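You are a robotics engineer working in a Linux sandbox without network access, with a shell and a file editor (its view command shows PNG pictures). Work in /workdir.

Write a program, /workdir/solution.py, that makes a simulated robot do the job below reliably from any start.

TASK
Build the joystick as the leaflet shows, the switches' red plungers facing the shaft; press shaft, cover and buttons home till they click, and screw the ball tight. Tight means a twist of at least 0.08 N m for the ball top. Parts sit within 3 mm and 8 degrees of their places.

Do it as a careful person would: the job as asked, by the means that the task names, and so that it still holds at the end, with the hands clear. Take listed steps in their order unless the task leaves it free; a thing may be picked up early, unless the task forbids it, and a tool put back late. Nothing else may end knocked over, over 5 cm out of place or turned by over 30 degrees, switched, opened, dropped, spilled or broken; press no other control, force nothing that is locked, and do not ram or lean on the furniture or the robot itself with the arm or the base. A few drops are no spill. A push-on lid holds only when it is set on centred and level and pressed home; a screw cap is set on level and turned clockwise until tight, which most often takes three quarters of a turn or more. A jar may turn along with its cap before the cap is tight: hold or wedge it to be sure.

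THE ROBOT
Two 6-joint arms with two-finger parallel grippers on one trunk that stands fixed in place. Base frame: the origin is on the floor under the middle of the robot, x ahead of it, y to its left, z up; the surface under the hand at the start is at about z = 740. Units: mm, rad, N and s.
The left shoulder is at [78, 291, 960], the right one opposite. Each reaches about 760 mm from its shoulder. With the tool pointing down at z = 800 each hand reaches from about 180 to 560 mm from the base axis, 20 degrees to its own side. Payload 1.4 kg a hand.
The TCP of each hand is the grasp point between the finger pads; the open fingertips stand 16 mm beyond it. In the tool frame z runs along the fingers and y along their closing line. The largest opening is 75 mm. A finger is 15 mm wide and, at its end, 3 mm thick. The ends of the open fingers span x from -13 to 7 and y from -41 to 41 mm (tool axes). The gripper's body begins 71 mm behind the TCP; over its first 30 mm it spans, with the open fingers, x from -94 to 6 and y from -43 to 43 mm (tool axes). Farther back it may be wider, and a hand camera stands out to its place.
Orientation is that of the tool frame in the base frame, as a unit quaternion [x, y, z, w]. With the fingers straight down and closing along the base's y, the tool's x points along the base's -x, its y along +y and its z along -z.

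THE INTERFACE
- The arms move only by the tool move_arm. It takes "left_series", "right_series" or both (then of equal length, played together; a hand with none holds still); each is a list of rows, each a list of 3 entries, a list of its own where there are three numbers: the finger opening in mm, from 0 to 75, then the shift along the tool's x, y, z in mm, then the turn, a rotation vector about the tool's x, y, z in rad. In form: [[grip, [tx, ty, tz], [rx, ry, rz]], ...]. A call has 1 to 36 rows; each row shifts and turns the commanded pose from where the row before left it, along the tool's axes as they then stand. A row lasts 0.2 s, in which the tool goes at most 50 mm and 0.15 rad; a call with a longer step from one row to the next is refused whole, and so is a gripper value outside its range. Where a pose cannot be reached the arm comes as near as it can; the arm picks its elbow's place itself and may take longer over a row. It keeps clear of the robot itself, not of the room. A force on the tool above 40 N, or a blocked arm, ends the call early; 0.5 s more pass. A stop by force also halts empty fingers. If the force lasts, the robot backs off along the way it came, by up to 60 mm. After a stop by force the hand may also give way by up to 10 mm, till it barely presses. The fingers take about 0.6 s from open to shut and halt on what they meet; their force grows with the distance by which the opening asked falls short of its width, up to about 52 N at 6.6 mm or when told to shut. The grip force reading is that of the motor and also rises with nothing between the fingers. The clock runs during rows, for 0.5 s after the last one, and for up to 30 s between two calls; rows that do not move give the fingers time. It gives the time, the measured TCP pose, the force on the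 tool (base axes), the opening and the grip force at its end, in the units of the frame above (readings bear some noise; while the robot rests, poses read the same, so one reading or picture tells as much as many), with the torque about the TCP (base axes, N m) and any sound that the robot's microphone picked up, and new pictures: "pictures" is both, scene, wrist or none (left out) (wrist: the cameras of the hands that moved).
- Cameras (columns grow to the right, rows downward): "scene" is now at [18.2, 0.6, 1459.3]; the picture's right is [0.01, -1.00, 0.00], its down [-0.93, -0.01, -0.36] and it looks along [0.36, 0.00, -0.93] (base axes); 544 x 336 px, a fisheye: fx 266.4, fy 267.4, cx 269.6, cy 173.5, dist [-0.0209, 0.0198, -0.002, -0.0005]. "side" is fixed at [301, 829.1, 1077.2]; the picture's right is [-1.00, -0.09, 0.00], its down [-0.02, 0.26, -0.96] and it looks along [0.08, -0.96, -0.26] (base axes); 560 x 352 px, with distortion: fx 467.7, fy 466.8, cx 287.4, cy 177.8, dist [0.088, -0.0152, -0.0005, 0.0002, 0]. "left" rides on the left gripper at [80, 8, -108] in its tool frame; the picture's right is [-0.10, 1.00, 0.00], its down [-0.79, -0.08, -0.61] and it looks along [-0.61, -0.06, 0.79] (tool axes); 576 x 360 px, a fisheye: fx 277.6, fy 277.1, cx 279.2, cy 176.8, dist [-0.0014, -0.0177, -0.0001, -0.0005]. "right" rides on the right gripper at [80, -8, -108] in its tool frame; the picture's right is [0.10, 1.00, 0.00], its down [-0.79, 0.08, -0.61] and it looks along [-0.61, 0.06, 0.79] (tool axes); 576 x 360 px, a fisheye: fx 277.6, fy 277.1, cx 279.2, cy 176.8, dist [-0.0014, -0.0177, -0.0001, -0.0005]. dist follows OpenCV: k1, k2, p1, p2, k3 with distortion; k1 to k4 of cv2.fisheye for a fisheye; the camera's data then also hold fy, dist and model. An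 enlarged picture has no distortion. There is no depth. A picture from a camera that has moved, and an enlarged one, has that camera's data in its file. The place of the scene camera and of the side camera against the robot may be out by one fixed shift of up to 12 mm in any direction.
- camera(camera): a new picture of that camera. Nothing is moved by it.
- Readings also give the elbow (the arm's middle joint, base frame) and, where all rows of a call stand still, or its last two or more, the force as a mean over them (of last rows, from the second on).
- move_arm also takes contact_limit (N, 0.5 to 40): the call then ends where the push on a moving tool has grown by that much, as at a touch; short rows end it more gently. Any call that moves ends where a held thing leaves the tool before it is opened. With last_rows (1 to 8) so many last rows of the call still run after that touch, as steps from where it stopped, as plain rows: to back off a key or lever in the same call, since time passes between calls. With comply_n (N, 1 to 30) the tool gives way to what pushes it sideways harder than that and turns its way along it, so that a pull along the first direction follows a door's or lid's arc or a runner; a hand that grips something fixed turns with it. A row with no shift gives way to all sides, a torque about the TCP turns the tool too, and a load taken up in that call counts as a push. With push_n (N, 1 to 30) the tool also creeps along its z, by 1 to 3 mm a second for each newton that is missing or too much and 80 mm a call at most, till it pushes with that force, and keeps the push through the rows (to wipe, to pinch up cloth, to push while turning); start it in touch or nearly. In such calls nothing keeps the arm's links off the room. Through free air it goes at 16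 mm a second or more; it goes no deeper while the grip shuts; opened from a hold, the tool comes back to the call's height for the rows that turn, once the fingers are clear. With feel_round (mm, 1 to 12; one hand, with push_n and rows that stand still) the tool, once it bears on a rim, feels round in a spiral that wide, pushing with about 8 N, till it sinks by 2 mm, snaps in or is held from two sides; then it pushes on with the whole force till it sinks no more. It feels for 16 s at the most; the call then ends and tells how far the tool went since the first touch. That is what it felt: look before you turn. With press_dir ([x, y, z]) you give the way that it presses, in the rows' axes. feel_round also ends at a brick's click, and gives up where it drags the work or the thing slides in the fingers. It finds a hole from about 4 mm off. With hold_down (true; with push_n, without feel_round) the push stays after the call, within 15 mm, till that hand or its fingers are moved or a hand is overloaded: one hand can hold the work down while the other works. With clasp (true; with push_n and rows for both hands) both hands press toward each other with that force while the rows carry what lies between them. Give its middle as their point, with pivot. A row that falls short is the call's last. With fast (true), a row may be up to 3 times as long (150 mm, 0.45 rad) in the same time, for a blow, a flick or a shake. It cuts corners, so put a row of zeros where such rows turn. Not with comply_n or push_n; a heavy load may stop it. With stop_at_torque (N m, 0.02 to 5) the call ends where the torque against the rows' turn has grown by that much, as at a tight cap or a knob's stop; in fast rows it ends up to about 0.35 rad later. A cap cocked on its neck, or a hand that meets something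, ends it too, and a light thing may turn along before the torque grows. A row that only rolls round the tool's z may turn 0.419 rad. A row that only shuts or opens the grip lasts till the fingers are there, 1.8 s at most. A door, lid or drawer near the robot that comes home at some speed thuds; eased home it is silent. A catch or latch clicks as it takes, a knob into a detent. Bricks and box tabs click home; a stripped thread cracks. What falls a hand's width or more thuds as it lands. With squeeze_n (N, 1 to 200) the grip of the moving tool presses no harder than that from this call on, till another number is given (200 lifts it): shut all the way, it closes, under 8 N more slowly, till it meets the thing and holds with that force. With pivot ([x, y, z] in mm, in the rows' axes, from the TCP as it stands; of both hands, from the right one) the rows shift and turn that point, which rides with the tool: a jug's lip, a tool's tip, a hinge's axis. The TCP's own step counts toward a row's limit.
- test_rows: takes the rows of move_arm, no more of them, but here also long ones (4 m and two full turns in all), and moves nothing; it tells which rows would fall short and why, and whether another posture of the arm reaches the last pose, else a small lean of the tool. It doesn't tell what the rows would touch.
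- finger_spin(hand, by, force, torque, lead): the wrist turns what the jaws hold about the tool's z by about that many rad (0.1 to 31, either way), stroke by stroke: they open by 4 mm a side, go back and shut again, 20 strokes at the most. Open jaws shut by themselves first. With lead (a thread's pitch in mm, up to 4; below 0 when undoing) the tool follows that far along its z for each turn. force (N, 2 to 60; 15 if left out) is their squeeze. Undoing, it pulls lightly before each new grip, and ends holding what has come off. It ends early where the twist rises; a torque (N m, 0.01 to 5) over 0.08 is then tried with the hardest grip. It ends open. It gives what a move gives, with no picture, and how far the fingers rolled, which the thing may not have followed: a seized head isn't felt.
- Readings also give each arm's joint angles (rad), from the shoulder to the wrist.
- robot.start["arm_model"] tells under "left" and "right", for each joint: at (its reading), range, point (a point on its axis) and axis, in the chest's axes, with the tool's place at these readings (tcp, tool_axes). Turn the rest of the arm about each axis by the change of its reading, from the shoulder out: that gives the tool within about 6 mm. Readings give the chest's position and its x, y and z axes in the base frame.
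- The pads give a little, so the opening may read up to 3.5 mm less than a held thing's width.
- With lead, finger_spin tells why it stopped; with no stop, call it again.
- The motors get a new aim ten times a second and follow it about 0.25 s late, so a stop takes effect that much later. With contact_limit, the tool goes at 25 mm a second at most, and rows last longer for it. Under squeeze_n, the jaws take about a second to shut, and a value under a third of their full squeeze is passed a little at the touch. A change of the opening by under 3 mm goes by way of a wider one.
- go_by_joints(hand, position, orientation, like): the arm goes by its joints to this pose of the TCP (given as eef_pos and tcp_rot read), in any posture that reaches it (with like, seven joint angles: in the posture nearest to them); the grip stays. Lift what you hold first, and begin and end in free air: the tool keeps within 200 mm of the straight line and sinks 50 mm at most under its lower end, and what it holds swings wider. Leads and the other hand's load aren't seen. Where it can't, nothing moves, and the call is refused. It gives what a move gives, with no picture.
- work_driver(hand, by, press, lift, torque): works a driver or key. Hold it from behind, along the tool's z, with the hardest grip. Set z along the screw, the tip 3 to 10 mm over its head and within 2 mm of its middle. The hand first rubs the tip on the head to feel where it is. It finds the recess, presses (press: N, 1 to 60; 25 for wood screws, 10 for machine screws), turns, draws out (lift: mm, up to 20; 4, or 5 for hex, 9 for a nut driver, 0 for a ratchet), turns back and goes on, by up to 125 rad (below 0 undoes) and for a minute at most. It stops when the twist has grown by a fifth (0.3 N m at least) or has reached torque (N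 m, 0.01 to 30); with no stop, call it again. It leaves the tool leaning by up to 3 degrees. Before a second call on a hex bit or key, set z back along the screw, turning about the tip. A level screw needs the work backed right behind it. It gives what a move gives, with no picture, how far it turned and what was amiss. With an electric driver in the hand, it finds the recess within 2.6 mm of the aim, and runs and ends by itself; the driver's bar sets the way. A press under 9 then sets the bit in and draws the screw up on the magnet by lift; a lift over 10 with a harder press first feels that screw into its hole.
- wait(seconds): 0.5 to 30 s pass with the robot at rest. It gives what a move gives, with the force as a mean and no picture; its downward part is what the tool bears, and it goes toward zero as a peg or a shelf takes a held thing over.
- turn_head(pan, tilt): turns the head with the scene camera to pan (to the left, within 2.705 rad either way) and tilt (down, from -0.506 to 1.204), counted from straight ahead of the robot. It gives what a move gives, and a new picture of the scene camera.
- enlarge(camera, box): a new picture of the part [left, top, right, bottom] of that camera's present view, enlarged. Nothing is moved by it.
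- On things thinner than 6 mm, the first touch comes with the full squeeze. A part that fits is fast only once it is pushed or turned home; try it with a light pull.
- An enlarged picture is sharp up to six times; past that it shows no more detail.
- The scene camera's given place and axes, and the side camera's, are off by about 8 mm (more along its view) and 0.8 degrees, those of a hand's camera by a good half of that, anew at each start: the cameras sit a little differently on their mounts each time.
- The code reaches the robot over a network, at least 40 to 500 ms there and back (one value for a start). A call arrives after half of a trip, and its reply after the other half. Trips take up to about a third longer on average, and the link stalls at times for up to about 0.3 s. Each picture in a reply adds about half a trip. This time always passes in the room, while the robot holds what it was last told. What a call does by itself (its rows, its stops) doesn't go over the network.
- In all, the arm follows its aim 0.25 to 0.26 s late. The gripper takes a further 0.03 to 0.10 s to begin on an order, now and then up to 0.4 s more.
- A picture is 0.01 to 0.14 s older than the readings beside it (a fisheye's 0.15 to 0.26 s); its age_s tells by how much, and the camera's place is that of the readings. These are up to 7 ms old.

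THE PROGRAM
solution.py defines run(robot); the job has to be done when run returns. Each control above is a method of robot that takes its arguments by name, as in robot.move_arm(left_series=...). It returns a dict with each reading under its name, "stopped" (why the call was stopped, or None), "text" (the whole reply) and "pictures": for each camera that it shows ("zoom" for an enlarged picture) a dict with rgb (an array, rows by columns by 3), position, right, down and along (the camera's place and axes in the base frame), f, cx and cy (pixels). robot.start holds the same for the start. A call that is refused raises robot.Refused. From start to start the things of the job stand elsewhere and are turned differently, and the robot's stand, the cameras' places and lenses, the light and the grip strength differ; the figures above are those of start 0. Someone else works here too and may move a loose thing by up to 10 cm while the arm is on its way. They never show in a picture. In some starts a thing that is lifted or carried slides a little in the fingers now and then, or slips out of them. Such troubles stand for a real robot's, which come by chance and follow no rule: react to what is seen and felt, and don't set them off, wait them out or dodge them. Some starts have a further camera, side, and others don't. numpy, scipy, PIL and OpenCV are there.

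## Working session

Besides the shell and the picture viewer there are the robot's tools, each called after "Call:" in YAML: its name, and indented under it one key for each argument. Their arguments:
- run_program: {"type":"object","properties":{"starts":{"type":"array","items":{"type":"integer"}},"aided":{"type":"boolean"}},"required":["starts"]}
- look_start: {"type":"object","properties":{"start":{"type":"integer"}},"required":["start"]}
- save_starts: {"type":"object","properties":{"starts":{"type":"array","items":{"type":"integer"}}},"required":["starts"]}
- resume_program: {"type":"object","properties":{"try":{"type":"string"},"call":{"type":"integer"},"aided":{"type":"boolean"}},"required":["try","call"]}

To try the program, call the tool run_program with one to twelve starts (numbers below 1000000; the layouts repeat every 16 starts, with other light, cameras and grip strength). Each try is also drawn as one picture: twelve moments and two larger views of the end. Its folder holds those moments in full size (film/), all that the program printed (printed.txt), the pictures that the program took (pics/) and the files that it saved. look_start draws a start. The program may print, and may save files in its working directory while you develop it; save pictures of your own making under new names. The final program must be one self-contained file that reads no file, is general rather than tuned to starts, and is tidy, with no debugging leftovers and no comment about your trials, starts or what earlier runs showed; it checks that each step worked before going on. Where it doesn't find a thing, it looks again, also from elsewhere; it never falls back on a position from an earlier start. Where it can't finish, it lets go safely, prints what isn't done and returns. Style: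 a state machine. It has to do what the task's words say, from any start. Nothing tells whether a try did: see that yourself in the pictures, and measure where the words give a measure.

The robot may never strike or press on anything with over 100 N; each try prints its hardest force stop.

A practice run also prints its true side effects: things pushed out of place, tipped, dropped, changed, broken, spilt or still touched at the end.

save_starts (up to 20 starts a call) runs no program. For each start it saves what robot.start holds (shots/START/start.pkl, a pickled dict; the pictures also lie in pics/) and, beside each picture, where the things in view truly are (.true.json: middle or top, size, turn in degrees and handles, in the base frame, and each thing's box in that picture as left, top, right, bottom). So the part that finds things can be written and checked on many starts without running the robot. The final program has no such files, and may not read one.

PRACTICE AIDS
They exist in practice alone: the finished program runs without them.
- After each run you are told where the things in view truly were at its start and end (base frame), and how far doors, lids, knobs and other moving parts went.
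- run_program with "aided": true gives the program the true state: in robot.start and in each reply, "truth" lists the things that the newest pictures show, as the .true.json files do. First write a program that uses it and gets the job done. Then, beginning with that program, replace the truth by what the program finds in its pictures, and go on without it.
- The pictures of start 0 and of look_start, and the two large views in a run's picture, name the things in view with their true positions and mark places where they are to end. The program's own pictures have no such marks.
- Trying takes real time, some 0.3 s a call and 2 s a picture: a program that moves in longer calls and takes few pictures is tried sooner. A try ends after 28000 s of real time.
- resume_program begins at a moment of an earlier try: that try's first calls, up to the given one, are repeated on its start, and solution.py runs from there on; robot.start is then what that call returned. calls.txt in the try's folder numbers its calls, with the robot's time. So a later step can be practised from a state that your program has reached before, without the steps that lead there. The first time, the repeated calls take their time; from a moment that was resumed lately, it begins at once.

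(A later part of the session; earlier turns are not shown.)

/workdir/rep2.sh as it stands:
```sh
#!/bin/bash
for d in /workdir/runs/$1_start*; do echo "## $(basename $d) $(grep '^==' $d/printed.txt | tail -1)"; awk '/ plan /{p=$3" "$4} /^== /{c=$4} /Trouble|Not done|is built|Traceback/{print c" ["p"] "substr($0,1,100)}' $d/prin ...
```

Call:
run_program:
  starts: [262,263,264,265,266,267,268,269,270,271,272,273]
  aided: true

```text
start 262: the program ran to its end; ended at 1550 s after 880 calls; force stops 0; side effects: none; picture: runs/054_start262/film.png
truly, at the start (base frame, mm): joystick base middle [431.0, -20.0, 756.0], turned -90.0 degrees; micro switch middle [289.0, -136.0, 745.0], turned 0.0 degrees; micro switch middle [447.0, -104.0, 745.0], turned -115.0 degrees; micro switch middle [278.0, -26.0, 745.0], turned 73.0 degrees; micro switch middle [323.0, -247.0, 745.0], turned 172.0 degrees; actuator ring middle [354.0, -188.0, 746.0], turned -7.0 degrees; dust sleeve middle [567.0, -278.0, 756.0], turned 57.0 degrees; steel shaft middle [554.0, -156.0, 791.0], turned -77.0 degrees; joystick cover middle [517.0, 131.0, 764.0], turned -1.0 degrees; fire button middle [370.0, 105.0, 754.0], turned 106.0 degrees; fire button middle [274.0, 149.0, 754.0], turned 106.0 degrees; ball top middle [565.0, -31.0, 757.0], turned -20.0 degrees; parts holder middle [560.0, -183.0, 748.0], turned -77.0 degrees; address label middle [513.0, 335.0, 815.0], turned -90.0 degrees; label feeder middle [557.0, 335.0, 777.0], turned -90.0 degrees; brown mailer right inner wall middle [374.0, 456.0, 741.0], turned to 0.0 degrees (shut 90.0, open 0.0)
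truly, at the end (base frame, mm): joystick base middle [434.0, -12.0, 756.0], turned -86.0 degrees; micro switch middle [427.0, -9.0, 769.0], turned 93.0 degrees; micro switch middle [473.0, -12.0, 769.0], turned -86.0 degrees; micro switch middle [451.0, 12.0, 769.0], turned 4.0 degrees; micro switch middle [448.0, -34.0, 769.0], turned -176.0 degrees; actuator ring middle [450.0, -11.0, 770.0], turned -53.0 degrees; dust sleeve middle [450.0, -11.0, 817.0], turned 106.0 degrees; steel shaft middle [450.0, -11.0, 797.0], turned 94.0 degrees; joystick cover middle [434.0, -12.0, 777.0], turned -86.0 degrees; fire button middle [389.0, 8.0, 783.0], turned -73.0 degrees; fire button middle [392.0, -36.0, 783.0], turned -10.0 degrees; ball top middle [450.0, -11.0, 852.0], turned -13.0 degrees; parts holder middle [560.0, -183.0, 748.0], turned -77.0 degrees; leaflet middle [740.0, 8.0, 873.0], turned -89.0 degrees; address label middle [513.0, 335.0, 815.0], turned -90.0 degrees; label feeder middle [557.0, 335.0, 777.0], turned -90.0 degrees
truly, parts that move: brown mailer right inner wall turns from 90 (shut) to 0 (open) degrees: 0 at the start, 0 to 0 on the way, 0 at the end; brown mailer right front ear turns from 90 (shut) to 0 (open) degrees: -0 at the start, -0 to -0 on the way, -0 at the end; brown mailer right wall top turns from 90 (shut) to 0 (open) degrees: 0 at the start, 0 to 0 on the way, 0 at the end; brown mailer right outer wall turns from 90 (shut) to 0 (open) degrees: -0 at the start, -0 to -0 on the way, -0 at the end

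start 263: the program ran to its end; ended at 1257 s after 817 calls; force stops 0; side effects: none; picture: runs/054_start263/film.png
truly, at the start (base frame, mm): joystick base middle [454.0, 35.0, 756.0], turned -92.0 degrees; micro switch middle [583.0, -10.0, 745.0], turned -131.0 degrees; micro switch middle [325.0, -8.0, 745.0], turned -25.0 degrees; micro switch middle [467.0, -217.0, 745.0], turned -125.0 degrees; micro switch middle [373.0, -181.0, 745.0], turned 24.0 degrees; actuator ring middle [380.0, 177.0, 746.0], turned -121.0 degrees; dust sleeve middle [342.0, -67.0, 756.0], turned -47.0 degrees; steel shaft middle [548.0, -89.0, 791.0], turned -121.0 degrees; joystick cover middle [502.0, 220.0, 764.0], turned -34.0 degrees; fire button middle [303.0, 126.0, 754.0], turned 140.0 degrees; fire button middle [342.0, 243.0, 754.0], turned -61.0 degrees; ball top middle [629.0, -163.0, 757.0], turned -177.0 degrees; parts holder middle [535.0, -112.0, 748.0], turned -121.0 degrees; address label middle [563.0, 385.0, 815.0], turned -90.0 degrees; label feeder middle [607.0, 385.0, 777.0], turned -90.0 degrees
truly, at the end (base frame, mm): joystick base middle [455.0, 42.0, 756.0], turned -99.0 degrees; micro switch middle [477.0, 62.0, 769.0], turned -9.0 degrees; micro switch middle [449.0, 47.0, 769.0], turned 81.0 degrees; micro switch middle [464.0, 18.0, 769.0], turned 171.0 degrees; micro switch middle [493.0, 34.0, 769.0], turned -99.0 degrees; actuator ring middle [471.0, 40.0, 770.0], turned 80.0 degrees; dust sleeve middle [471.0, 40.0, 817.0], turned -67.0 degrees; steel shaft middle [471.0, 40.0, 797.0], turned -101.0 degrees; joystick cover middle [455.0, 42.0, 777.0], turned -99.0 degrees; fire button middle [415.0, 71.0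, 783.0], turned 135.0 degrees; fire button middle [408.0, 27.0, 783.0], turned -156.0 degrees; ball top middle [471.0, 40.0, 851.0], turned -123.0 degrees; brown mailer right front ear middle [347.0, 573.0, 741.0], turned to -0.0 degrees (shut 90.0, open 0.0); brown mailer right inner wall middle [424.0, 506.0, 741.0], turned to 0.0 degrees (shut 90.0, open 0.0); brown mailer right wall top middle [424.0, 535.0, 741.0], turned to 0.0 degrees (shut 90.0, open 0.0); brown mailer right outer wall middle [424.0, 565.0, 741.0], turned to -0.0 degrees (shut 90.0, open 0.0)
truly, parts that move: brown mailer right front ear turns from 90 (shut) to 0 (open) degrees: -0 at the start, -0 to -0 on the way, -0 at the end; brown mailer right inner wall turns from 90 (shut) to 0 (open) degrees: 0 at the start, 0 to 0 on the way, 0 at the end; brown mailer right wall top turns from 90 (shut) to 0 (open) degrees: 0 at the start, 0 to 0 on the way, 0 at the end; brown mailer right outer wall turns from 90 (shut) to 0 (open) degrees: -0 at the start, -0 to -0 on the way, -0 at the end

start 264: the program ran to its end; ended at 690 s after 373 calls; force stops 0; side effects: none; picture: runs/054_start264/film.png
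truly, at the start (base frame, mm): joystick base middle [429.0, 2.0, 756.0], turned -85.0 degrees; micro switch middle [326.0, 1.0, 745.0], turned 117.0 degrees; micro switch middle [291.0, -123.0, 745.0], turned -107.0 degrees; micro switch middle [293.0, -184.0, 745.0], turned -25.0 degrees; micro switch middle [562.0, -68.0, 745.0], turned -127.0 degrees; actuator ring middle [579.0, -238.0, 746.0], turned -102.0 degrees; dust sleeve middle [298.0, 79.0, 756.0], turned -128.0 degrees; steel shaft middle [485.0, -167.0, 791.0], turned -74.0 degrees; joystick cover middle [471.0, 155.0, 764.0], turned 19.0 degrees; fire button middle [361.0, -124.0, 754.0], turned -71.0 degrees; fire button middle [336.0, 186.0, 754.0], turned -76.0 degrees; ball top middle [583.0, 20.0, 757.0], turned 131.0 degrees; parts holder middle [492.0, -193.0, 748.0], turned -74.0 degrees; address label middle [513.0, 335.0, 815.0], turned -90.0 degrees; label feeder middle [557.0, 335.0, 777.0], turned -90.0 degrees; brown mailer right inner wall middle [374.0, 456.0, 741.0], turned to 0.0 degrees (shut 90.0, open 0.0)
truly, at the end (base frame, mm): joystick base middle [429.0, 2.0, 756.0], turned -85.0 degrees; micro switch middle [468.0, 2.0, 769.0], turned -85.0 degrees; micro switch middle [445.0, -19.0, 769.0], turned -175.0 degrees; micro switch middle [423.0, 4.0, 769.0], turned 94.0 degrees; micro switch middle [446.0, 27.0, 769.0], turned 5.0 degrees; actuator ring middle [579.0, -238.0, 746.0], turned -102.0 degrees; dust sleeve middle [298.0, 79.0, 756.0], turned -128.0 degrees; steel shaft middle [300.0, -258.0, 745.0], turned -62.0 degrees; joystick cover middle [471.0, 155.0, 764.0], turned 19.0 degrees; fire button middle [361.0, -124.0, 754.0], turned -71.0 degrees; fire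 button middle [336.0, 186.0, 754.0], turned -76.0 degrees; ball top middle [583.0, 20.0, 757.0], turned 131.0 degrees; brown mailer right front ear middle [297.0, 523.0, 741.0], turned to -0.0 degrees (shut 90.0, open 0.0); brown mailer right inner wall middle [374.0, 456.0, 741.0], turned to 0.0 degrees (shut 90.0, open 0.0); brown mailer right wall top middle [374.0, 485.0, 741.0], turned to 0.0 degrees (shut 90.0, open 0.0); brown mailer right outer wall middle [374.0, 515.0, 741.0], turned to -0.0 degrees (shut 90.0, open 0.0)
truly, parts that move: brown mailer right inner wall turns from 90 (shut) to 0 (open) degrees: 0 at the start, 0 to 0 on the way, 0 at the end; brown mailer right front ear turns from 90 (shut) to 0 (open) degrees: -0 at the start, -0 to -0 on the way, -0 at the end; brown mailer right wall top turns from 90 (shut) to 0 (open) degrees: 0 at the start, 0 to 0 on the way, 0 at the end; brown mailer right outer wall turns from 90 (shut) to 0 (open) degrees: -0 at the start, -0 to -0 on the way, -0 at the end

start 265: the program ran to its end; ended at 1102 s after 781 calls; force stops 0; side effects: none; picture: runs/054_start265/film.png
truly, at the start (base frame, mm): joystick base middle [451.0, 96.0, 756.0], turned -90.0 degrees; micro switch middle [307.0, -82.0, 745.0], turned 2.0 degrees; micro switch middle [550.0, 41.0, 745.0], turned -106.0 degrees; micro switch middle [241.0, -130.0, 745.0], turned 62.0 degrees; micro switch middle [272.0, 136.0, 745.0], turned 49.0 degrees; actuator ring middle [503.0, -89.0, 746.0], turned 137.0 degrees; dust sleeve middle [369.0, -13.0, 756.0], turned -8.0 degrees; steel shaft middle [440.0, -10.0, 791.0], turned -89.0 degrees; joystick cover middle [432.0, 249.0, 764.0], turned 117.0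 degrees; fire button middle [307.0, 216.0, 754.0], turned -9.0 degrees; fire button middle [344.0, 138.0, 754.0], turned -30.0 degrees; ball top middle [246.0, -31.0, 757.0], turned 107.0 degrees; parts holder middle [441.0, -37.0, 748.0], turned -89.0 degrees; address label middle [463.0, 435.0, 815.0], turned -90.0 degrees; label feeder middle [507.0, 435.0, 777.0], turned -90.0 degrees; brown mailer right inner wall middle [324.0, 556.0, 741.0], turned to 0.0 degrees (shut 90.0, open 0.0)
truly, at the end (base frame, mm): joystick base middle [456.0, 99.0, 756.0], turned -94.0 degrees; micro switch middle [468.0, 76.0, 769.0], turned 176.0 degrees; micro switch middle [494.0, 93.0, 769.0], turned -94.0 degrees; micro switch middle [477.0, 120.0, 769.0], turned -4.0 degrees; micro switch middle [449.0, 103.0, 769.0], turned 86.0 degrees; actuator ring middle [472.0, 98.0, 770.0], turned 149.0 degrees; dust sleeve middle [472.0, 98.0, 817.0], turned -71.0 degrees; steel shaft middle [472.0, 98.0, 797.0], turned 86.0 degrees; joystick cover middle [456.0, 99.0, 777.0], turned -94.0 degrees; fire button middle [411.0, 81.0, 783.0], turned 3.0 degrees; fire button middle [414.0, 124.0, 783.0], turned -48.0 degrees; ball top middle [472.0, 98.0, 851.0], turned 90.0 degrees; address label middle [463.0, 435.0, 815.0], turned -90.0 degrees; brown mailer right inner wall middle [324.0, 556.0, 741.0], turned to 0.0 degrees (shut 90.0, open 0.0); brown mailer right wall top middle [324.0, 585.0, 741.0], turned to 0.0 degrees (shut 90.0, open 0.0); brown mailer right front ear middle [247.0, 623.0, 741.0], turned to -0.0 degrees (shut 90.0, open 0.0)
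truly, parts that move: brown mailer right inner wall turns from 90 (shut) to 0 (open) degrees: 0 at the start, 0 to 0 on the way, 0 at the end; brown mailer right wall top turns from 90 (shut) to 0 (open) degrees: 0 at the start, 0 to 0 on the way, 0 at the end; brown mailer right front ear turns from 90 (shut) to 0 (open) degrees: -0 at the start, -0 to -0 on the way, -0 at the end

start 266: the program ran to its end; ended at 1265 s after 839 calls; force stops 0; side effects: none; picture: runs/054_start266/film.png
truly, at the start (base frame, mm): joystick base middle [481.0, 80.0, 756.0], turned -90.0 degrees; micro switch middle [344.0, -93.0, 745.0], turned 88.0 degrees; micro switch middle [386.0, 43.0, 745.0], turned -81.0 degrees; micro switch middle [378.0, 219.0, 745.0], turned -89.0 degrees; micro switch middle [330.0, 76.0, 745.0], turned 56.0 degrees; actuator ring middle [557.0, -25.0, 746.0], turned 46.0 degrees; dust sleeve middle [307.0, -13.0, 756.0], turned -13.0 degrees; steel shaft middle [490.0, -20.0, 791.0], turned -120.0 degrees; joystick cover middle [597.0, 275.0, 764.0], turned -161.0 degrees; fire button middle [484.0, 271.0, 754.0], turned -141.0 degrees; fire button middle [601.0, 73.0, 754.0], turned -130.0 degrees; ball top middle [387.0, -14.0, 757.0], turned 5.0 degrees; address label middle [563.0, 435.0, 815.0], turned -90.0 degrees; brown mailer right inner wall middle [424.0, 556.0, 741.0], turned to 0.0 degrees (shut 90.0, open 0.0); label feeder middle [607.0, 435.0, 777.0], turned -90.0 degrees; parts holder middle [477.0, -44.0, 748.0], turned -120.0 degrees
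truly, at the end (base frame, mm): joystick base middle [480.0, 80.0, 756.0], turned -90.0 degrees; micro switch middle [500.0, 103.0, 769.0], turned 0.0 degrees; micro switch middle [519.0, 77.0, 769.0], turned -90.0 degrees; micro switch middle [494.0, 58.0, 769.0], turned -180.0 degrees; micro switch middle [474.0, 84.0, 769.0], turned 92.0 degrees; actuator ring middle [496.0, 80.0, 770.0], turned 60.0 degrees; dust sleeve middle [693.0, 147.0, 753.0], turned 176.0 degrees; steel shaft middle [496.0, 80.0, 797.0], turned -91.0 degrees; joystick cover middle [480.0, 80.0, 777.0], turned -90.0 degrees; fire button middle [436.0, 59.0, 783.0], turned 113.0 degrees; fire button middle [437.0, 103.0, 783.0], turned -115.0 degrees; ball top middle [387.0, -14.0, 757.0], turned 5.0 degrees; brown mailer right front ear middle [347.0, 623.0, 741.0], turned to -0.0 degrees (shut 90.0, open 0.0); brown mailer right inner wall middle [424.0, 556.0, 741.0], turned to 0.0 degrees (shut 90.0, open 0.0); brown mailer right wall top middle [424.0, 585.0, 741.0], turned to 0.0 degrees (shut 90.0, open 0.0); brown mailer right outer wall middle [424.0, 615.0, 741.0], turned to -0.0 degrees (shut 90.0, open 0.0)
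truly, parts that move: brown mailer right inner wall turns from 90 (shut) to 0 (open) degrees: 0 at the start, 0 to 0 on the way, 0 at the end; brown mailer right front ear turns from 90 (shut) to 0 (open) degrees: -0 at the start, -0 to -0 on the way, -0 at the end; brown mailer right wall top turns from 90 (shut) to 0 (open) degrees: 0 at the start, 0 to 0 on the way, 0 at the end; brown mailer right outer wall turns from 90 (shut) to 0 (open) degrees: -0 at the start, -0 to -0 on the way, -0 at the end

start 267: the program ran to its end; ended at 712 s after 419 calls; force stops 0; side effects: none; picture: runs/054_start267/film.png
truly, at the start (base frame, mm): joystick base middle [516.0, 20.0, 756.0], turned -93.0 degrees; micro switch middle [370.0, -37.0, 745.0], turned -141.0 degrees; micro switch middle [388.0, 50.0, 745.0], turned 163.0 degrees; micro switch middle [574.0, -122.0, 745.0], turned 102.0 degrees; micro switch middle [297.0, 173.0, 745.0], turned 110.0 degrees; actuator ring middle [410.0, -136.0, 746.0], turned -15.0 degrees; dust sleeve middle [325.0, -157.0, 756.0], turned 30.0 degrees; steel shaft middle [479.0, -109.0, 791.0], turned -97.0 degrees; joystick cover middle [424.0, 240.0, 764.0], turned 108.0 degrees; fire button middle [502.0, 139.0, 754.0], turned 117.0 degrees; fire button middle [267.0, 273.0, 754.0], turned 68.0 degrees; ball top middle [578.0, -179.0, 757.0], turned -163.0 degrees; brown mailer right inner wall middle [374.0, 506.0, 741.0], turned to 0.0 degrees (shut 90.0, open 0.0); brown mailer right front ear middle [297.0, 573.0, 741.0], turned to -0.0 degrees (shut 90.0, open 0.0); brown mailer right wall top middle [374.0, 535.0, 741.0], turned to 0.0 degrees (shut 90.0, open 0.0); brown mailer right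 outer wall middle [374.0, 565.0, 741.0], turned to -0.0 degrees (shut 90.0, open 0.0)
truly, at the end (base frame, mm): joystick base middle [516.0, 20.0, 756.0], turned -93.0 degrees; micro switch middle [555.0, 16.0, 769.0], turned -93.0 degrees; micro switch middle [528.0, -3.0, 769.0], turned 178.0 degrees; micro switch middle [536.0, 42.0, 769.0], turned -4.0 degrees; micro switch middle [510.0, 24.0, 769.0], turned 87.0 degrees; actuator ring middle [410.0, -136.0, 746.0], turned -15.0 degrees; dust sleeve middle [325.0, -157.0, 756.0], turned 30.0 degrees; steel shaft middle [299.0, 23.0, 745.0], turned 150.0 degrees; joystick cover middle [424.0, 240.0, 764.0], turned 108.0 degrees; fire button middle [502.0, 139.0, 754.0], turned 117.0 degrees; fire button middle [267.0, 273.0, 754.0], turned 68.0 degrees; ball top middle [578.0, -179.0, 757.0], turned -163.0 degrees; brown mailer right front ear middle [297.0, 573.0, 741.0], turned to -0.0 degrees (shut 90.0, open 0.0); brown mailer right inner wall middle [374.0, 506.0, 741.0], turned to 0.0 degrees (shut 90.0, open 0.0); brown mailer right wall top middle [374.0, 535.0, 741.0], turned to 0.0 degrees (shut 90.0, open 0.0); brown mailer right outer wall middle [374.0, 565.0, 741.0], turned to -0.0 degrees (shut 90.0, open 0.0)
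truly, parts that move: brown mailer right inner wall turns from 90 (shut) to 0 (open) degrees: 0 at the start, 0 to 0 on the way, 0 at the end; brown mailer right front ear turns from 90 (shut) to 0 (open) degrees: -0 at the start, -0 to -0 on the way, -0 at the end; brown mailer right wall top turns from 90 (shut) to 0 (open) degrees: 0 at the start, 0 to 0 on the way, 0 at the end; brown mailer right outer wall turns from 90 (shut) to 0 (open) degrees: -0 at the start, -0 to -0 on the way, -0 at the end

start 268: the program ran to its end; ended at 1271 s after 811 calls; force stops 0; side effects: none; picture: runs/054_start268/film.png
truly, at the start (base frame, mm): joystick base middle [587.0, 123.0, 756.0], turned 83.0 degrees; micro switch middle [427.0, 67.0, 745.0], turned 79.0 degrees; micro switch middle [471.0, 194.0, 745.0], turned -52.0 degrees; micro switch middle [380.0, 126.0, 745.0], turned -3.0 degrees; micro switch middle [511.0, -20.0, 745.0], turned -136.0 degrees; actuator ring middle [468.0, 135.0, 746.0], turned -129.0 degrees; dust sleeve middle [443.0, -127.0, 756.0], turned -105.0 degrees; steel shaft middle [670.0, 2.0, 791.0], turned -98.0 degrees; joystick cover middle [483.0, 341.0, 764.0], turned -64.0 degrees; fire button middle [373.0, 9.0, 754.0], turned 142.0 degrees; fire button middle [479.0, 39.0, 754.0], turned -73.0 degrees; ball top middle [606.0, 257.0, 757.0], turned 141.0 degrees
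truly, at the end (base frame, mm): joystick base middle [589.0, 125.0, 756.0], turned 75.0 degrees; micro switch middle [553.0, 137.0, 769.0], turned 75.0 degrees; micro switch middle [596.0, 120.0, 769.0], turned -105.0 degrees; micro switch middle [582.0, 150.0, 769.0], turned -15.0 degrees; micro switch middle [565.0, 107.0, 769.0], turned 165.0 degrees; actuator ring middle [574.0, 129.0, 770.0], turned -141.0 degrees; dust sleeve middle [574.0, 129.0, 817.0], turned -90.0 degrees; steel shaft middle [574.0, 129.0, 797.0], turned -103.0 degrees; joystick cover middle [589.0, 125.0, 777.0], turned 75.0 degrees; fire button middle [635.0, 138.0, 794.0], turned -75.0 degrees; fire button middle [626.0, 92.0, 783.0], turned 76.0 degrees; ball top middle [574.0, 129.0, 851.0], turned 141.0 degrees; brown mailer right front ear middle [397.0, 673.0, 741.0], turned to -0.0 degrees (shut 90.0, open 0.0); brown mailer right inner wall middle [474.0, 606.0, 741.0], turned to 0.0 degrees (shut 90.0, open 0.0); brown mailer right wall top middle [474.0, 635.0, 741.0], turned to 0.0 degrees (shut 90.0, open 0.0); brown mailer right outer wall middle [474.0, 665.0, 741.0], turned to -0.0 degrees (shut 90.0, open 0.0)
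truly, parts that move: brown mailer right front ear turns from 90 (shut) to 0 (open) degrees: -0 at the start, -0 to -0 on the way, -0 at the end; brown mailer right inner wall turns from 90 (shut) to 0 (open) degrees: 0 at the start, 0 to 0 on the way, 0 at the end; brown mailer right wall top turns from 90 (shut) to 0 (open) degrees: 0 at the start, 0 to 0 on the way, 0 at the end; brown mailer right outer wall turns from 90 (shut) to 0 (open) degrees: -0 at the start, -0 to -0 on the way, -0 at the end

start 269: the program ran to its end; ended at 1337 s after 752 calls; force stops 0; side effects: none; picture: runs/054_start269/film.png
truly, at the start (base frame, mm): joystick base middle [409.0, -49.0, 756.0], turned -90.0 degrees; micro switch middle [548.0, -267.0, 745.0], turned -133.0 degrees; micro switch middle [385.0, -163.0, 745.0], turned 138.0 degrees; micro switch middle [303.0, 166.0, 745.0], turned -70.0 degrees; micro switch middle [512.0, 20.0, 745.0], turned 149.0 degrees; actuator ring middle [421.0, -309.0, 746.0], turned -77.0 degrees; dust sleeve middle [341.0, 52.0, 756.0], turned 167.0 degrees; steel shaft middle [475.0, -148.0, 791.0], turned -82.0 degrees; joystick cover middle [481.0, 123.0, 764.0], turned -180.0 degrees; fire button middle [304.0, -148.0, 754.0], turned 129.0 degrees; fire button middle [291.0, -50.0, 754.0], turned -82.0 degrees; ball top middle [539.0, -43.0, 757.0], turned 173.0 degrees; parts holder middle [478.0, -174.0, 748.0], turned -82.0 degrees; address label middle [513.0, 285.0, 815.0], turned -90.0 degrees; label feeder middle [557.0, 285.0, 777.0], turned -90.0 degrees; brown mailer right inner wall middle [374.0, 406.0, 741.0], turned to 0.0 degrees (shut 90.0, open 0.0)
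truly, at the end (base frame, mm): joystick base middle [418.0, -50.0, 756.0], turned -81.0 degrees; micro switch middle [434.0, -70.0, 769.0], turned -171.0 degrees; micro switch middle [410.0, -48.0, 769.0], turned 99.0 degrees; micro switch middle [456.0, -47.0, 769.0], turned -81.0 degrees; micro switch middle [433.0, -25.0, 769.0], turned 8.0 degrees; actuator ring middle [433.0, -47.0, 770.0], turned 36.0 degrees; dust sleeve middle [433.0, -47.0, 817.0], turned 175.0 degrees; steel shaft middle [433.0, -47.0, 797.0], turned 100.0 degrees; joystick cover middle [418.0, -50.0, 777.0], turned -82.0 degrees; fire button middle [377.0, -78.0, 783.0], turned 137.0 degrees; fire button middle [371.0, -34.0, 783.0], turned -74.0 degrees; ball top middle [433.0, -47.0, 851.0], turned -166.0 degrees; brown mailer right front ear middle [297.0, 473.0, 741.0], turned to -0.0 degrees (shut 90.0, open 0.0); brown mailer right wall top middle [374.0, 435.0, 741.0], turned to 0.0 degrees (shut 90.0, open 0.0); brown mailer right inner wall middle [374.0, 406.0, 741.0], turned to 0.0 degrees (shut 90.0, open 0.0); brown mailer right outer wall middle [374.0, 465.0, 741.0], turned to -0.0 degrees (shut 90.0, open 0.0)
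truly, parts that move: brown mailer right inner wall turns from 90 (shut) to 0 (open) degrees: 0 at the start, 0 to 0 on the way, 0 at the end; brown mailer right front ear turns from 90 (shut) to 0 (open) degrees: -0 at the start, -0 to -0 on the way, -0 at the end; brown mailer right wall top turns from 90 (shut) to 0 (open) degrees: 0 at the start, 0 to 0 on the way, 0 at the end; brown mailer right outer wall turns from 90 (shut) to 0 (open) degrees: -0 at the start, -0 to -0 on the way, -0 at the end

start 270: the program ran to its end; ended at 992 s after 704 calls; force stops 0; side effects: none; picture: runs/054_start270/film.png
truly, at the start (base frame, mm): joystick base middle [351.0, -59.0, 756.0], turned -2.0 degrees; micro switch middle [232.0, -16.0, 745.0], turned 99.0 degrees; micro switch middle [249.0, -185.0, 745.0], turned -93.0 degrees; micro switch middle [488.0, -149.0, 745.0], turned 30.0 degrees; micro switch middle [229.0, 47.0, 745.0], turned -122.0 degrees; actuator ring middle [431.0, -156.0, 746.0], turned -113.0 degrees; dust sleeve middle [386.0, 272.0, 756.0], turned -147.0 degrees; steel shaft middle [442.0, -31.0, 791.0], turned -87.0 degrees; joystick cover middle [467.0, 144.0, 764.0], turned 65.0 degrees; fire button middle [286.0, 126.0, 754.0], turned 59.0 degrees; fire button middle [293.0, 358.0, 754.0], turned 101.0 degrees; ball top middle [530.0, -49.0, 757.0], turned -104.0 degrees; parts holder middle [443.0, -58.0, 748.0], turned -87.0 degrees; address label middle [463.0, 435.0, 815.0], turned -90.0 degrees; label feeder middle [507.0, 435.0, 777.0], turned -90.0 degrees; leaflet middle [695.0, 101.0, 873.0], turned -98.0 degrees
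truly, at the end (base frame, mm): joystick base middle [347.0, -55.0, 756.0], turned -7.0 degrees; micro switch middle [355.0, -16.0, 769.0], turned -7.0 degrees; micro switch middle [371.0, -45.0, 769.0], turned -97.0 degrees; micro switch middle [343.0, -61.0, 769.0], turned 173.0 degrees; micro switch middle [327.0, -33.0, 769.0], turned 83.0 degrees; actuator ring middle [349.0, -39.0, 770.0], turned -88.0 degrees; dust sleeve middle [349.0, -39.0, 817.0], turned -121.0 degrees; steel shaft middle [349.0, -39.0, 797.0], turned 173.0 degrees; joystick cover middle [347.0, -55.0, 777.0], turned -7.0 degrees; fire button middle [364.0, -101.0, 783.0], turned 128.0 degrees; fire button middle [320.0, -96.0, 783.0], turned -69.0 degrees; ball top middle [349.0, -39.0, 851.0], turned -49.0 degrees; address label middle [463.0, 435.0, 815.0], turned -90.0 degrees; brown mailer right inner wall middle [324.0, 556.0, 741.0], turned to 0.0 degrees (shut 90.0, open 0.0); brown mailer right wall top middle [324.0, 585.0, 741.0], turned to 0.0 degrees (shut 90.0, open 0.0); brown mailer right front ear middle [247.0, 623.0, 741.0], turned to -0.0 degrees (shut 90.0, open 0.0)
truly, parts that move: brown mailer right inner wall turns from 90 (shut) to 0 (open) degrees: 0 at the start, 0 to 0 on the way, 0 at the end; brown mailer right wall top turns from 90 (shut) to 0 (open) degrees: 0 at the start, 0 to 0 on the way, 0 at the end; brown mailer right front ear turns from 90 (shut) to 0 (open) degrees: -0 at the start, -0 to -0 on the way, -0 at the end

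start 271: the program ran to its end; ended at 1137 s after 661 calls; force stops 0; side effects: none; picture: runs/054_start271/film.png
truly, at the start (base frame, mm): joystick base middle [379.0, -34.0, 756.0], turned -87.0 degrees; micro switch middle [379.0, -148.0, 745.0], turned -103.0 degrees; micro switch middle [486.0, -71.0, 745.0], turned 65.0 degrees; micro switch middle [317.0, -137.0, 745.0], turned 104.0 degrees; micro switch middle [324.0, -198.0, 745.0], turned -12.0 degrees; actuator ring middle [219.0, -4.0, 746.0], turned 117.0 degrees; dust sleeve middle [216.0, -61.0, 756.0], turned -10.0 degrees; steel shaft middle [457.0, -161.0, 791.0], turned -85.0 degrees; joystick cover middle [359.0, 104.0, 764.0], turned -74.0 degrees; fire button middle [299.0, -276.0, 754.0], turned -172.0 degrees; fire button middle [330.0, 283.0, 754.0], turned -43.0 degrees; ball top middle [488.0, 96.0, 757.0], turned 54.0 degrees; parts holder middle [459.0, -188.0, 748.0], turned -85.0 degrees; address label middle [463.0, 335.0, 815.0], turned -90.0 degrees; leaflet middle [666.0, 12.0, 873.0], turned -85.0 degrees; label feeder middle [507.0, 335.0, 777.0], turned -90.0 degrees
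truly, at the end (base frame, mm): joystick base middle [375.0, -26.0, 756.0], turned -94.0 degrees; micro switch middle [386.0, -50.0, 769.0], turned 175.0 degrees; micro switch middle [395.0, -5.0, 769.0], turned -5.0 degrees; micro switch middle [368.0, -23.0, 769.0], turned 86.0 degrees; micro switch middle [413.0, -32.0, 769.0], turned -94.0 degrees; actuator ring middle [390.0, -28.0, 770.0], turned 81.0 degrees; dust sleeve middle [391.0, -28.0, 817.0], turned -45.0 degrees; steel shaft middle [391.0, -27.0, 797.0], turned -6.0 degrees; joystick cover middle [375.0, -26.0, 777.0], turned -94.0 degrees; fire button middle [329.0, -45.0, 783.0], turned -148.0 degrees; fire button middle [332.0, -1.0, 783.0], turned -34.0 degrees; ball top middle [391.0, -27.0, 851.0], turned 35.0 degrees; brown mailer right front ear middle [247.0, 523.0, 741.0], turned to -0.0 degrees (shut 90.0, open 0.0); brown mailer right inner wall middle [324.0, 456.0, 741.0], turned to 0.0 degrees (shut 90.0, open 0.0); brown mailer right wall top middle [324.0, 485.0, 741.0], turned to 0.0 degrees (shut 90.0, open 0.0); brown mailer right outer wall middle [324.0, 515.0, 741.0], turned to -0.0 degrees (shut 90.0, open 0.0)
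truly, parts that move: brown mailer right front ear turns from 90 (shut) to 0 (open) degrees: -0 at the start, -0 to -0 on the way, -0 at the end; brown mailer right inner wall turns from 90 (shut) to 0 (open) degrees: 0 at the start, 0 to 0 on the way, 0 at the end; brown mailer right wall top turns from 90 (shut) to 0 (open) degrees: 0 at the start, 0 to 0 on the way, 0 at the end; brown mailer right outer wall turns from 90 (shut) to 0 (open) degrees: -0 at the start, -0 to -0 on the way, -0 at the end

start 272: the program ran to its end; ended at 1325 s after 910 calls; force stops 0; side effects: none; picture: runs/054_start272/film.png
truly, at the start (base frame, mm): joystick base middle [356.0, 22.0, 756.0], turned -113.0 degrees; micro switch middle [246.0, -57.0, 745.0], turned 68.0 degrees; micro switch middle [225.0, -131.0, 745.0], turned 61.0 degrees; micro switch middle [499.0, 88.0, 745.0], turned 84.0 degrees; micro switch middle [212.0, 12.0, 745.0], turned -93.0 degrees; actuator ring middle [476.0, -26.0, 746.0], turned -29.0 degrees; dust sleeve middle [334.0, -97.0, 756.0], turned -6.0 degrees; steel shaft middle [411.0, -92.0, 791.0], turned -89.0 degrees; joystick cover middle [430.0, 205.0, 764.0], turned 142.0 degrees; fire button middle [231.0, 74.0, 754.0], turned -118.0 degrees; fire button middle [248.0, 221.0, 754.0], turned -172.0 degrees; ball top middle [296.0, -184.0, 757.0], turned 57.0 degrees; parts holder middle [412.0, -119.0, 748.0], turned -89.0 degrees; address label middle [463.0, 385.0, 815.0], turned -90.0 degrees; label feeder middle [507.0, 385.0, 777.0], turned -90.0 degrees; leaflet middle [657.0, 70.0, 873.0], turned -96.0 degrees
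truly, at the end (base frame, mm): joystick base middle [352.0, 22.0, 756.0], turned -120.0 degrees; micro switch middle [348.0, 28.0, 769.0], turned 60.0 degrees; micro switch middle [352.0, -4.0, 769.0], turned 150.0 degrees; micro switch middle [384.0, 0.0, 769.0], turned -120.0 degrees; micro switch middle [380.0, 33.0, 769.0], turned -30.0 degrees; actuator ring middle [366.0, 14.0, 770.0], turned 152.0 degrees; dust sleeve middle [366.0, 14.0, 817.0], turned 74.0 degrees; steel shaft middle [366.0, 14.0, 797.0], turned -30.0 degrees; joystick cover middle [352.0, 22.0, 777.0], turned -120.0 degrees; fire button middle [325.0, 63.0, 783.0], turned -102.0 degrees; fire button middle [303.0, 25.0, 783.0], turned 174.0 degrees; ball top middle [366.0, 14.0, 851.0], turned -123.0 degrees; brown mailer right inner wall middle [324.0, 506.0, 741.0], turned to 0.0 degrees (shut 90.0, open 0.0); brown mailer right wall top middle [324.0, 535.0, 741.0], turned to 0.0 degrees (shut 90.0, open 0.0); brown mailer right front ear middle [247.0, 573.0, 741.0], turned to -0.0 degrees (shut 90.0, open 0.0); brown mailer right outer wall middle [324.0, 565.0, 741.0], turned to -0.0 degrees (shut 90.0, open 0.0)
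truly, parts that move: brown mailer right inner wall turns from 90 (shut) to 0 (open) degrees: 0 at the start, 0 to 0 on the way, 0 at the end; brown mailer right wall top turns from 90 (shut) to 0 (open) degrees: 0 at the start, 0 to 0 on the way, 0 at the end; brown mailer right front ear turns from 90 (shut) to 0 (open) degrees: -0 at the start, -0 to -0 on the way, -0 at the end; brown mailer right outer wall turns from 90 (shut) to 0 (open) degrees: -0 at the start, -0 to -0 on the way, -0 at the end

start 273: the program ran to its end; ended at 1292 s after 927 calls; force stops 0; side effects: none; picture: runs/054_start273/film.png
truly, at the start (base frame, mm): joystick base middle [365.0, 106.0, 756.0], turned 95.0 degrees; micro switch middle [481.0, 120.0, 745.0], turned -99.0 degrees; micro switch middle [277.0, -183.0, 745.0], turned 161.0 degrees; micro switch middle [224.0, 42.0, 745.0], turned 11.0 degrees; micro switch middle [421.0, -18.0, 745.0], turned -95.0 degrees; actuator ring middle [358.0, -162.0, 746.0], turned -29.0 degrees; dust sleeve middle [475.0, -62.0, 756.0], turned -105.0 degrees; steel shaft middle [367.0, -1.0, 791.0], turned -94.0 degrees; joystick cover middle [499.0, 247.0, 764.0], turned -6.0 degrees; fire button middle [234.0, 172.0, 754.0], turned 147.0 degrees; fire button middle [247.0, 238.0, 754.0], turned -52.0 degrees; ball top middle [292.0, 5.0, 757.0], turned 34.0 degrees; parts holder middle [365.0, -28.0, 748.0], turned -94.0 degrees; address label middle [463.0, 435.0, 815.0], turned -90.0 degrees; label feeder middle [507.0, 435.0, 777.0], turned -90.0 degrees; leaflet middle [710.0, 114.0, 873.0], turned -99.0 degrees
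truly, at the end (base frame, mm): joystick base middle [373.0, 130.0, 756.0], turned 113.0 degrees; micro switch middle [380.0, 130.0, 769.0], turned -67.0 degrees; micro switch middle [336.0, 118.0, 769.0], turned 113.0 degrees; micro switch middle [364.0, 102.0, 769.0], turned -157.0 degrees; micro switch middle [352.0, 145.0, 769.0], turned 23.0 degrees; actuator ring middle [358.0, 124.0, 770.0], turned 113.0 degrees; dust sleeve middle [358.0, 124.0, 817.0], turned -66.0 degrees; steel shaft middle [358.0, 124.0, 797.0], turned 24.0 degrees; joystick cover middle [373.0, 130.0, 777.0], turned 114.0 degrees; fire button middle [422.0, 127.0, 783.0], turned 81.0 degrees; fire button middle [404.0, 168.0, 783.0], turned -21.0 degrees; ball top middle [358.0, 124.0, 851.0], turned 87.0 degrees; brown mailer right inner wall middle [324.0, 556.0, 741.0], turned to 0.0 degrees (shut 90.0, open 0.0); address label middle [463.0, 435.0, 815.0], turned -90.0 degrees; brown mailer right wall top middle [324.0, 585.0, 741.0], turned to 0.0 degrees (shut 90.0, open 0.0); brown mailer right front ear middle [247.0, 623.0, 741.0], turned to -0.0 degrees (shut 90.0, open 0.0)
truly, parts that move: brown mailer right inner wall turns from 90 (shut) to 0 (open) degrees: 0 at the start, 0 to 0 on the way, 0 at the end; brown mailer right wall top turns from 90 (shut) to 0 (open) degrees: 0 at the start, 0 to 0 on the way, 0 at the end; brown mailer right front ear turns from 90 (shut) to 0 (open) degrees: -0 at the start, -0 to -0 on the way, -0 at the end
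```

```bash
cd /workdir && cp final_v2.py solution.py; ./rep2.sh 054 | cut -c1-700
```

```text
## 054_start262 == screw call 867 clock 1524 real 1981
50 [switch 1] carry: TEST DROP
72 [switch 1] check: the switch 1 is not seen in its place
87 [switch 1] check: the switch 1 is not seen in its place
201 [switch 2] fetch: TEST DROP
346 [ring ring] fetch: TEST DROP
516 [button 2] carry: TEST DROP
537 [button 2] check: the button 2 is not seen in its place
552 [button 2] check: the button 2 is not seen in its place
867 [ball ball] Not done: CUT
## 054_start263 == finish call 814 clock 1250 real 1818
254 [ring ring] carry: TEST DROP
274 [ring ring] check: the ring is not seen in its place
288 [ring ring] check: the ring is not seen in its place
814 [ball ball] The joystick is built.
## 054_start264 == finish call 373 clock 685 real 875
213 [shaft shaft] carry: TEST DROP
234 [shaft shaft] check: the shaft is not seen in its place
248 [shaft shaft] check: the shaft is not seen in its place
335 [shaft shaft] choose: the fingers cannot get round the shaft
345 [shaft shaft] choose: the fingers cannot get round the shaft
352 [shaft shaft] choose: the fingers cannot get round the shaft
359 [shaft shaft] choose: the fingers cannot get round the shaft
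366 [shaft shaft] choose: the fingers cannot get round the shaft
373 [shaft shaft] choose: the fingers cannot get round the shaft
373 [shaft shaft] Not done: shaft, ring, cover, button 1, button 2, sleeve, ball
## 054_start265 == finish call 778 clock 1095 real 1611
50 [switch 1] fetch: TEST DROP
109 [switch 2] fetch: the switch is not where it was
274 [shaft shaft] fetch: TEST DROP
388 [button 1] fetch: TEST DROP
550 [ball ball] carry: TEST DROP
778 [ball ball] The joystick is built.
## 054_start266 == finish call 836 clock 1259 real 1778
160 [shaft shaft] fetch: TEST DROP
334 [sleeve sleeve] carry: TEST DROP
355 [sleeve sleeve] check: the sleeve is not seen in its place
370 [sleeve sleeve] check: the sleeve is not seen in its place
382 [sleeve sleeve] seek: the sleeve is not found
600 [sleeve sleeve] fetch: the sleeve is not where it was
623 [sleeve sleeve] fetch: the sleeve is not where it was
640 [sleeve sleeve] seek: the sleeve is not found
806 [sleeve sleeve] fetch: the sleeve is not where it was
829 [sleeve sleeve] fetch: the sleeve is not where it was
836 [sleeve sleeve] Not done: sleeve, ball
## 054_start267 == finish call 419 clock 711 real 1034
57 [switch 1] align: TEST DROP
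246 [shaft shaft] align: TEST DROP
276 [shaft shaft] fetch: the shaft is not where it was
374 [shaft shaft] choose: the fingers cannot get round the shaft
384 [shaft shaft] choose: the fingers cannot get round the shaft
391 [shaft shaft] choose: the fingers cannot get round the shaft
398 [shaft shaft] choose: the fingers cannot get round the shaft
405 [shaft shaft] choose: the fingers cannot get round the shaft
412 [shaft shaft] choose: the fingers cannot get round the shaft
419 [shaft shaft] choose: the fingers cannot get round the shaft
419 [shaft shaft] Not done: shaft, ring, cover, button 1, button 2, sleeve, ball
## 054_start268 == finish call 808 clock 1262 real 1805
45 [switch 1] align: a pose is out of reach
188 [switch 4] carry: TEST DROP
252 [ring ring] carry: TEST DROP
408 [button 1] insert: TEST DROP
430 [button 1] check: the button 1 is not seen in its place
808 [ball ball] The joystick is built.
## 054_start269 == finish call 749 clock 1329 real 1823
46 [switch 1] align: TEST DROP
429 [ball ball] carry: TEST DROP
749 [ball ball] The joystick is built.
## 054_start270 == finish call 701 clock 985 real 1482
104 [switch 2] align: TEST DROP
408 [sleeve sleeve] fetch: TEST DROP
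701 [ball ball] The joystick is built.
## 054_start271 == finish call 658 clock 1128 real 1646
90 [switch 3] fetch: the switch is not where it was
220 [cover cover] fetch: TEST DROP
658 [ball ball] The joystick is built.
## 054_start272 == finish call 907 clock 1318 real 1820
90 [switch 2] align: TEST DROP
417 [sleeve sleeve] align: TEST DROP
458 [ball ball] carry: TEST DROP
476 [ball ball] reach_ball: the ball is not on the shaft
907 [ball ball] The joystick is built.
## 054_start273 == finish call 924 clock 1284 real 1874
57 [switch 1] carry: TEST DROP
146 [switch 3] fetch: TEST DROP
217 [switch 4] fetch: the arm fell short
465 [button 1] carry: TEST DROP
485 [button 1] check: the button 1 is not seen in its place
500 [button 1] check: the button 1 is not seen in its place
924 [ball ball] The joystick is built.
```

```bash
cd /workdir && awk '/plan button 1/{f=1} /plan button 2/{f=0} f' runs/054_start268/printed.txt | grep -v "survey\|== look\|== sight\|slid" | sed -E "s/^ +T .*(\('button[^)]*\) \('button[^)]*\)).*/   T \1/" | cut -c1-160 | tail -52; grep -h "fallen shaft" runs/054_start264/printed.txt runs/054_start267/printed.txt; cat runs/054_start268/printed.txt | grep -n "heard" | cut -c1-100
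```

```text
363 plan button 1 button left (0, 0, 21.2) -0.0 6.12 [381.7   2.3 740.1] True 0.0 1.0
== fetch call 363 clock 542 real 678
367 see button 0.88 170 [-4.6 -1.5  1.4 -0.1 -0.  -0. ]
369 see button 0.8 171 [-0.6  0.   0.7 -0.1  0.1  0. ]
370 down [ 0.8 -0.9  0.4 -0.1 -0.3  0. ] [ 0.5  3.8 -0.2 -0.  -1.4  0.4]
371 grip 27.5 29
== set_down call 372 clock 564 real 694
376 load button 0.87 162 [-1.1  0.1 -0.4 -0.5 -0.4 -0. ]
382 see button 0.77 168 [-0.   0.6  1.   0.1  0.2  0. ]
== choose call 382 clock 581 real 711
389 plan button 1 button left (0, 0, 21.2) 0.7 4.97 [374.5  12.2 740.2] False 0.0 1.0
== fetch call 389 clock 581 real 718
394 see button 0.85 199 [-0.4 -2.   1.4 -0.4  0.   0. ]
397 see button 0.8 172 [-0.6 -0.3  1.2 -0.1  0.1  0. ]
399 down [ 0.1  0.3  0.  -0.   0.  -0.1] [-0.3  4.3 -0.9  0.7 -0.5  1. ]
400 grip 27.5 29
== carry call 401 clock 598 real 731
406 load button 0.86 185 [-1.2 -0.  -0.2  0.  -0.2 -0. ]
406 see base 0.93 281 [ 0.2  1.   0.6 -0.1 -0.1  0.2]
== align call 406 clock 603 real 741
408 load button 0.9 185 [-0.1 -0.1  0.   0.  -0.1 -0. ]
408 see base 0.9 316 [-0.3 -1.2  0.5 -0.1 -0.  -0.2]
408 hover [ 0.9 -0.  26.2 -0.3 -0.3  0.2] [-0.1  5.5 -0.1 -0.1  0.5 -0. ]
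== insert call 408 clock 609 real 749
Trouble in insert: TEST DROP
== recover call 411 clock 615 real 757
   T ('button', 632, 142, 794, -67, 28) ('button', 479, 39, 754, -73, 0)
412 pull [-0.  -0.7  0. ] [-3.2  1.   0.6] 8
413 pull [-0.2 -0.7  0.4] [-0.3  0.8 -0.2] 13
== choose call 427 clock 635 real 790
== revisit call 427 clock 635 real 790
430 revisit left 0.7 4.44
== check call 430 clock 643 real 795
431 see base 0.88 210 [ 1.3 -0.8  0.5 -0.  -0.1 -0. ]
431 seated button 0.43 134 [ 0.6 -0.2  2.2 -0.4  1.6  0. ]
Trouble in check: the button 1 is not seen in its place
== recover call 431 clock 643 real 799
   T ('button', 632, 142, 794, -66, 28) ('button', 479, 39, 754, -73, 0)
== choose call 442 clock 654 real 822
== revisit call 442 clock 654 real 822
445 revisit left 0.7 4.44
== check call 445 clock 662 real 827
446 see base 0.9 192 [ 1.3 -0.2  0.5 -0.  -0.1 -0. ]
446 seated button 0.46 134 [ 1.1 -0.4  1.6  0.7  0.9 -0. ]
448 grip 27.2 29
449 pull [0.2 0.8 1.2] [-3.   1.6 -0.7] 8
450 pull [-0.9  0.7  4.4] [-3.3  0.4 -0.9] 13
== accept call 453 clock 682 real 850
   T ('k base', 588, 123, 756, 82, 0) ('switch', 550, 131, 769, 81, 0) ('switch', 594, 119, 769, -97, 0) ('switch', 578, 147, 769, -8, 0) ('switch', 566, 103, 7
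== choose call 453 clock 682 real 850
270 fallen shaft [437.2  -8.1 788. ] 119 [ 24.9  -6.6  35.7  -0.5 119.2   8.2]
335 fallen shaft [ 326.7 -288.3  741. ] 95 [ 289.7 -151.9  -13.2   13.   -95.    23. ]
276 fallen shaft [449.   41.9 780.6] 119 [-15.4 -85.6  27.5   8.8 119.1  16.1]
328 fallen shaft [519.5  14.6 777.4] 109 [ 10.1 -13.6  24.7  -4.4 110.3 -26.8]
374 fallen shaft [325.9  59.5 720.2] 83 [ -24.7 -209.   -34.5   27.5   78.7  -13.9]
196:   ! 239 move_arm heard: snap
295:   ! 354 move_arm heard: snap
394:   ! 507 move_arm heard: snap
```

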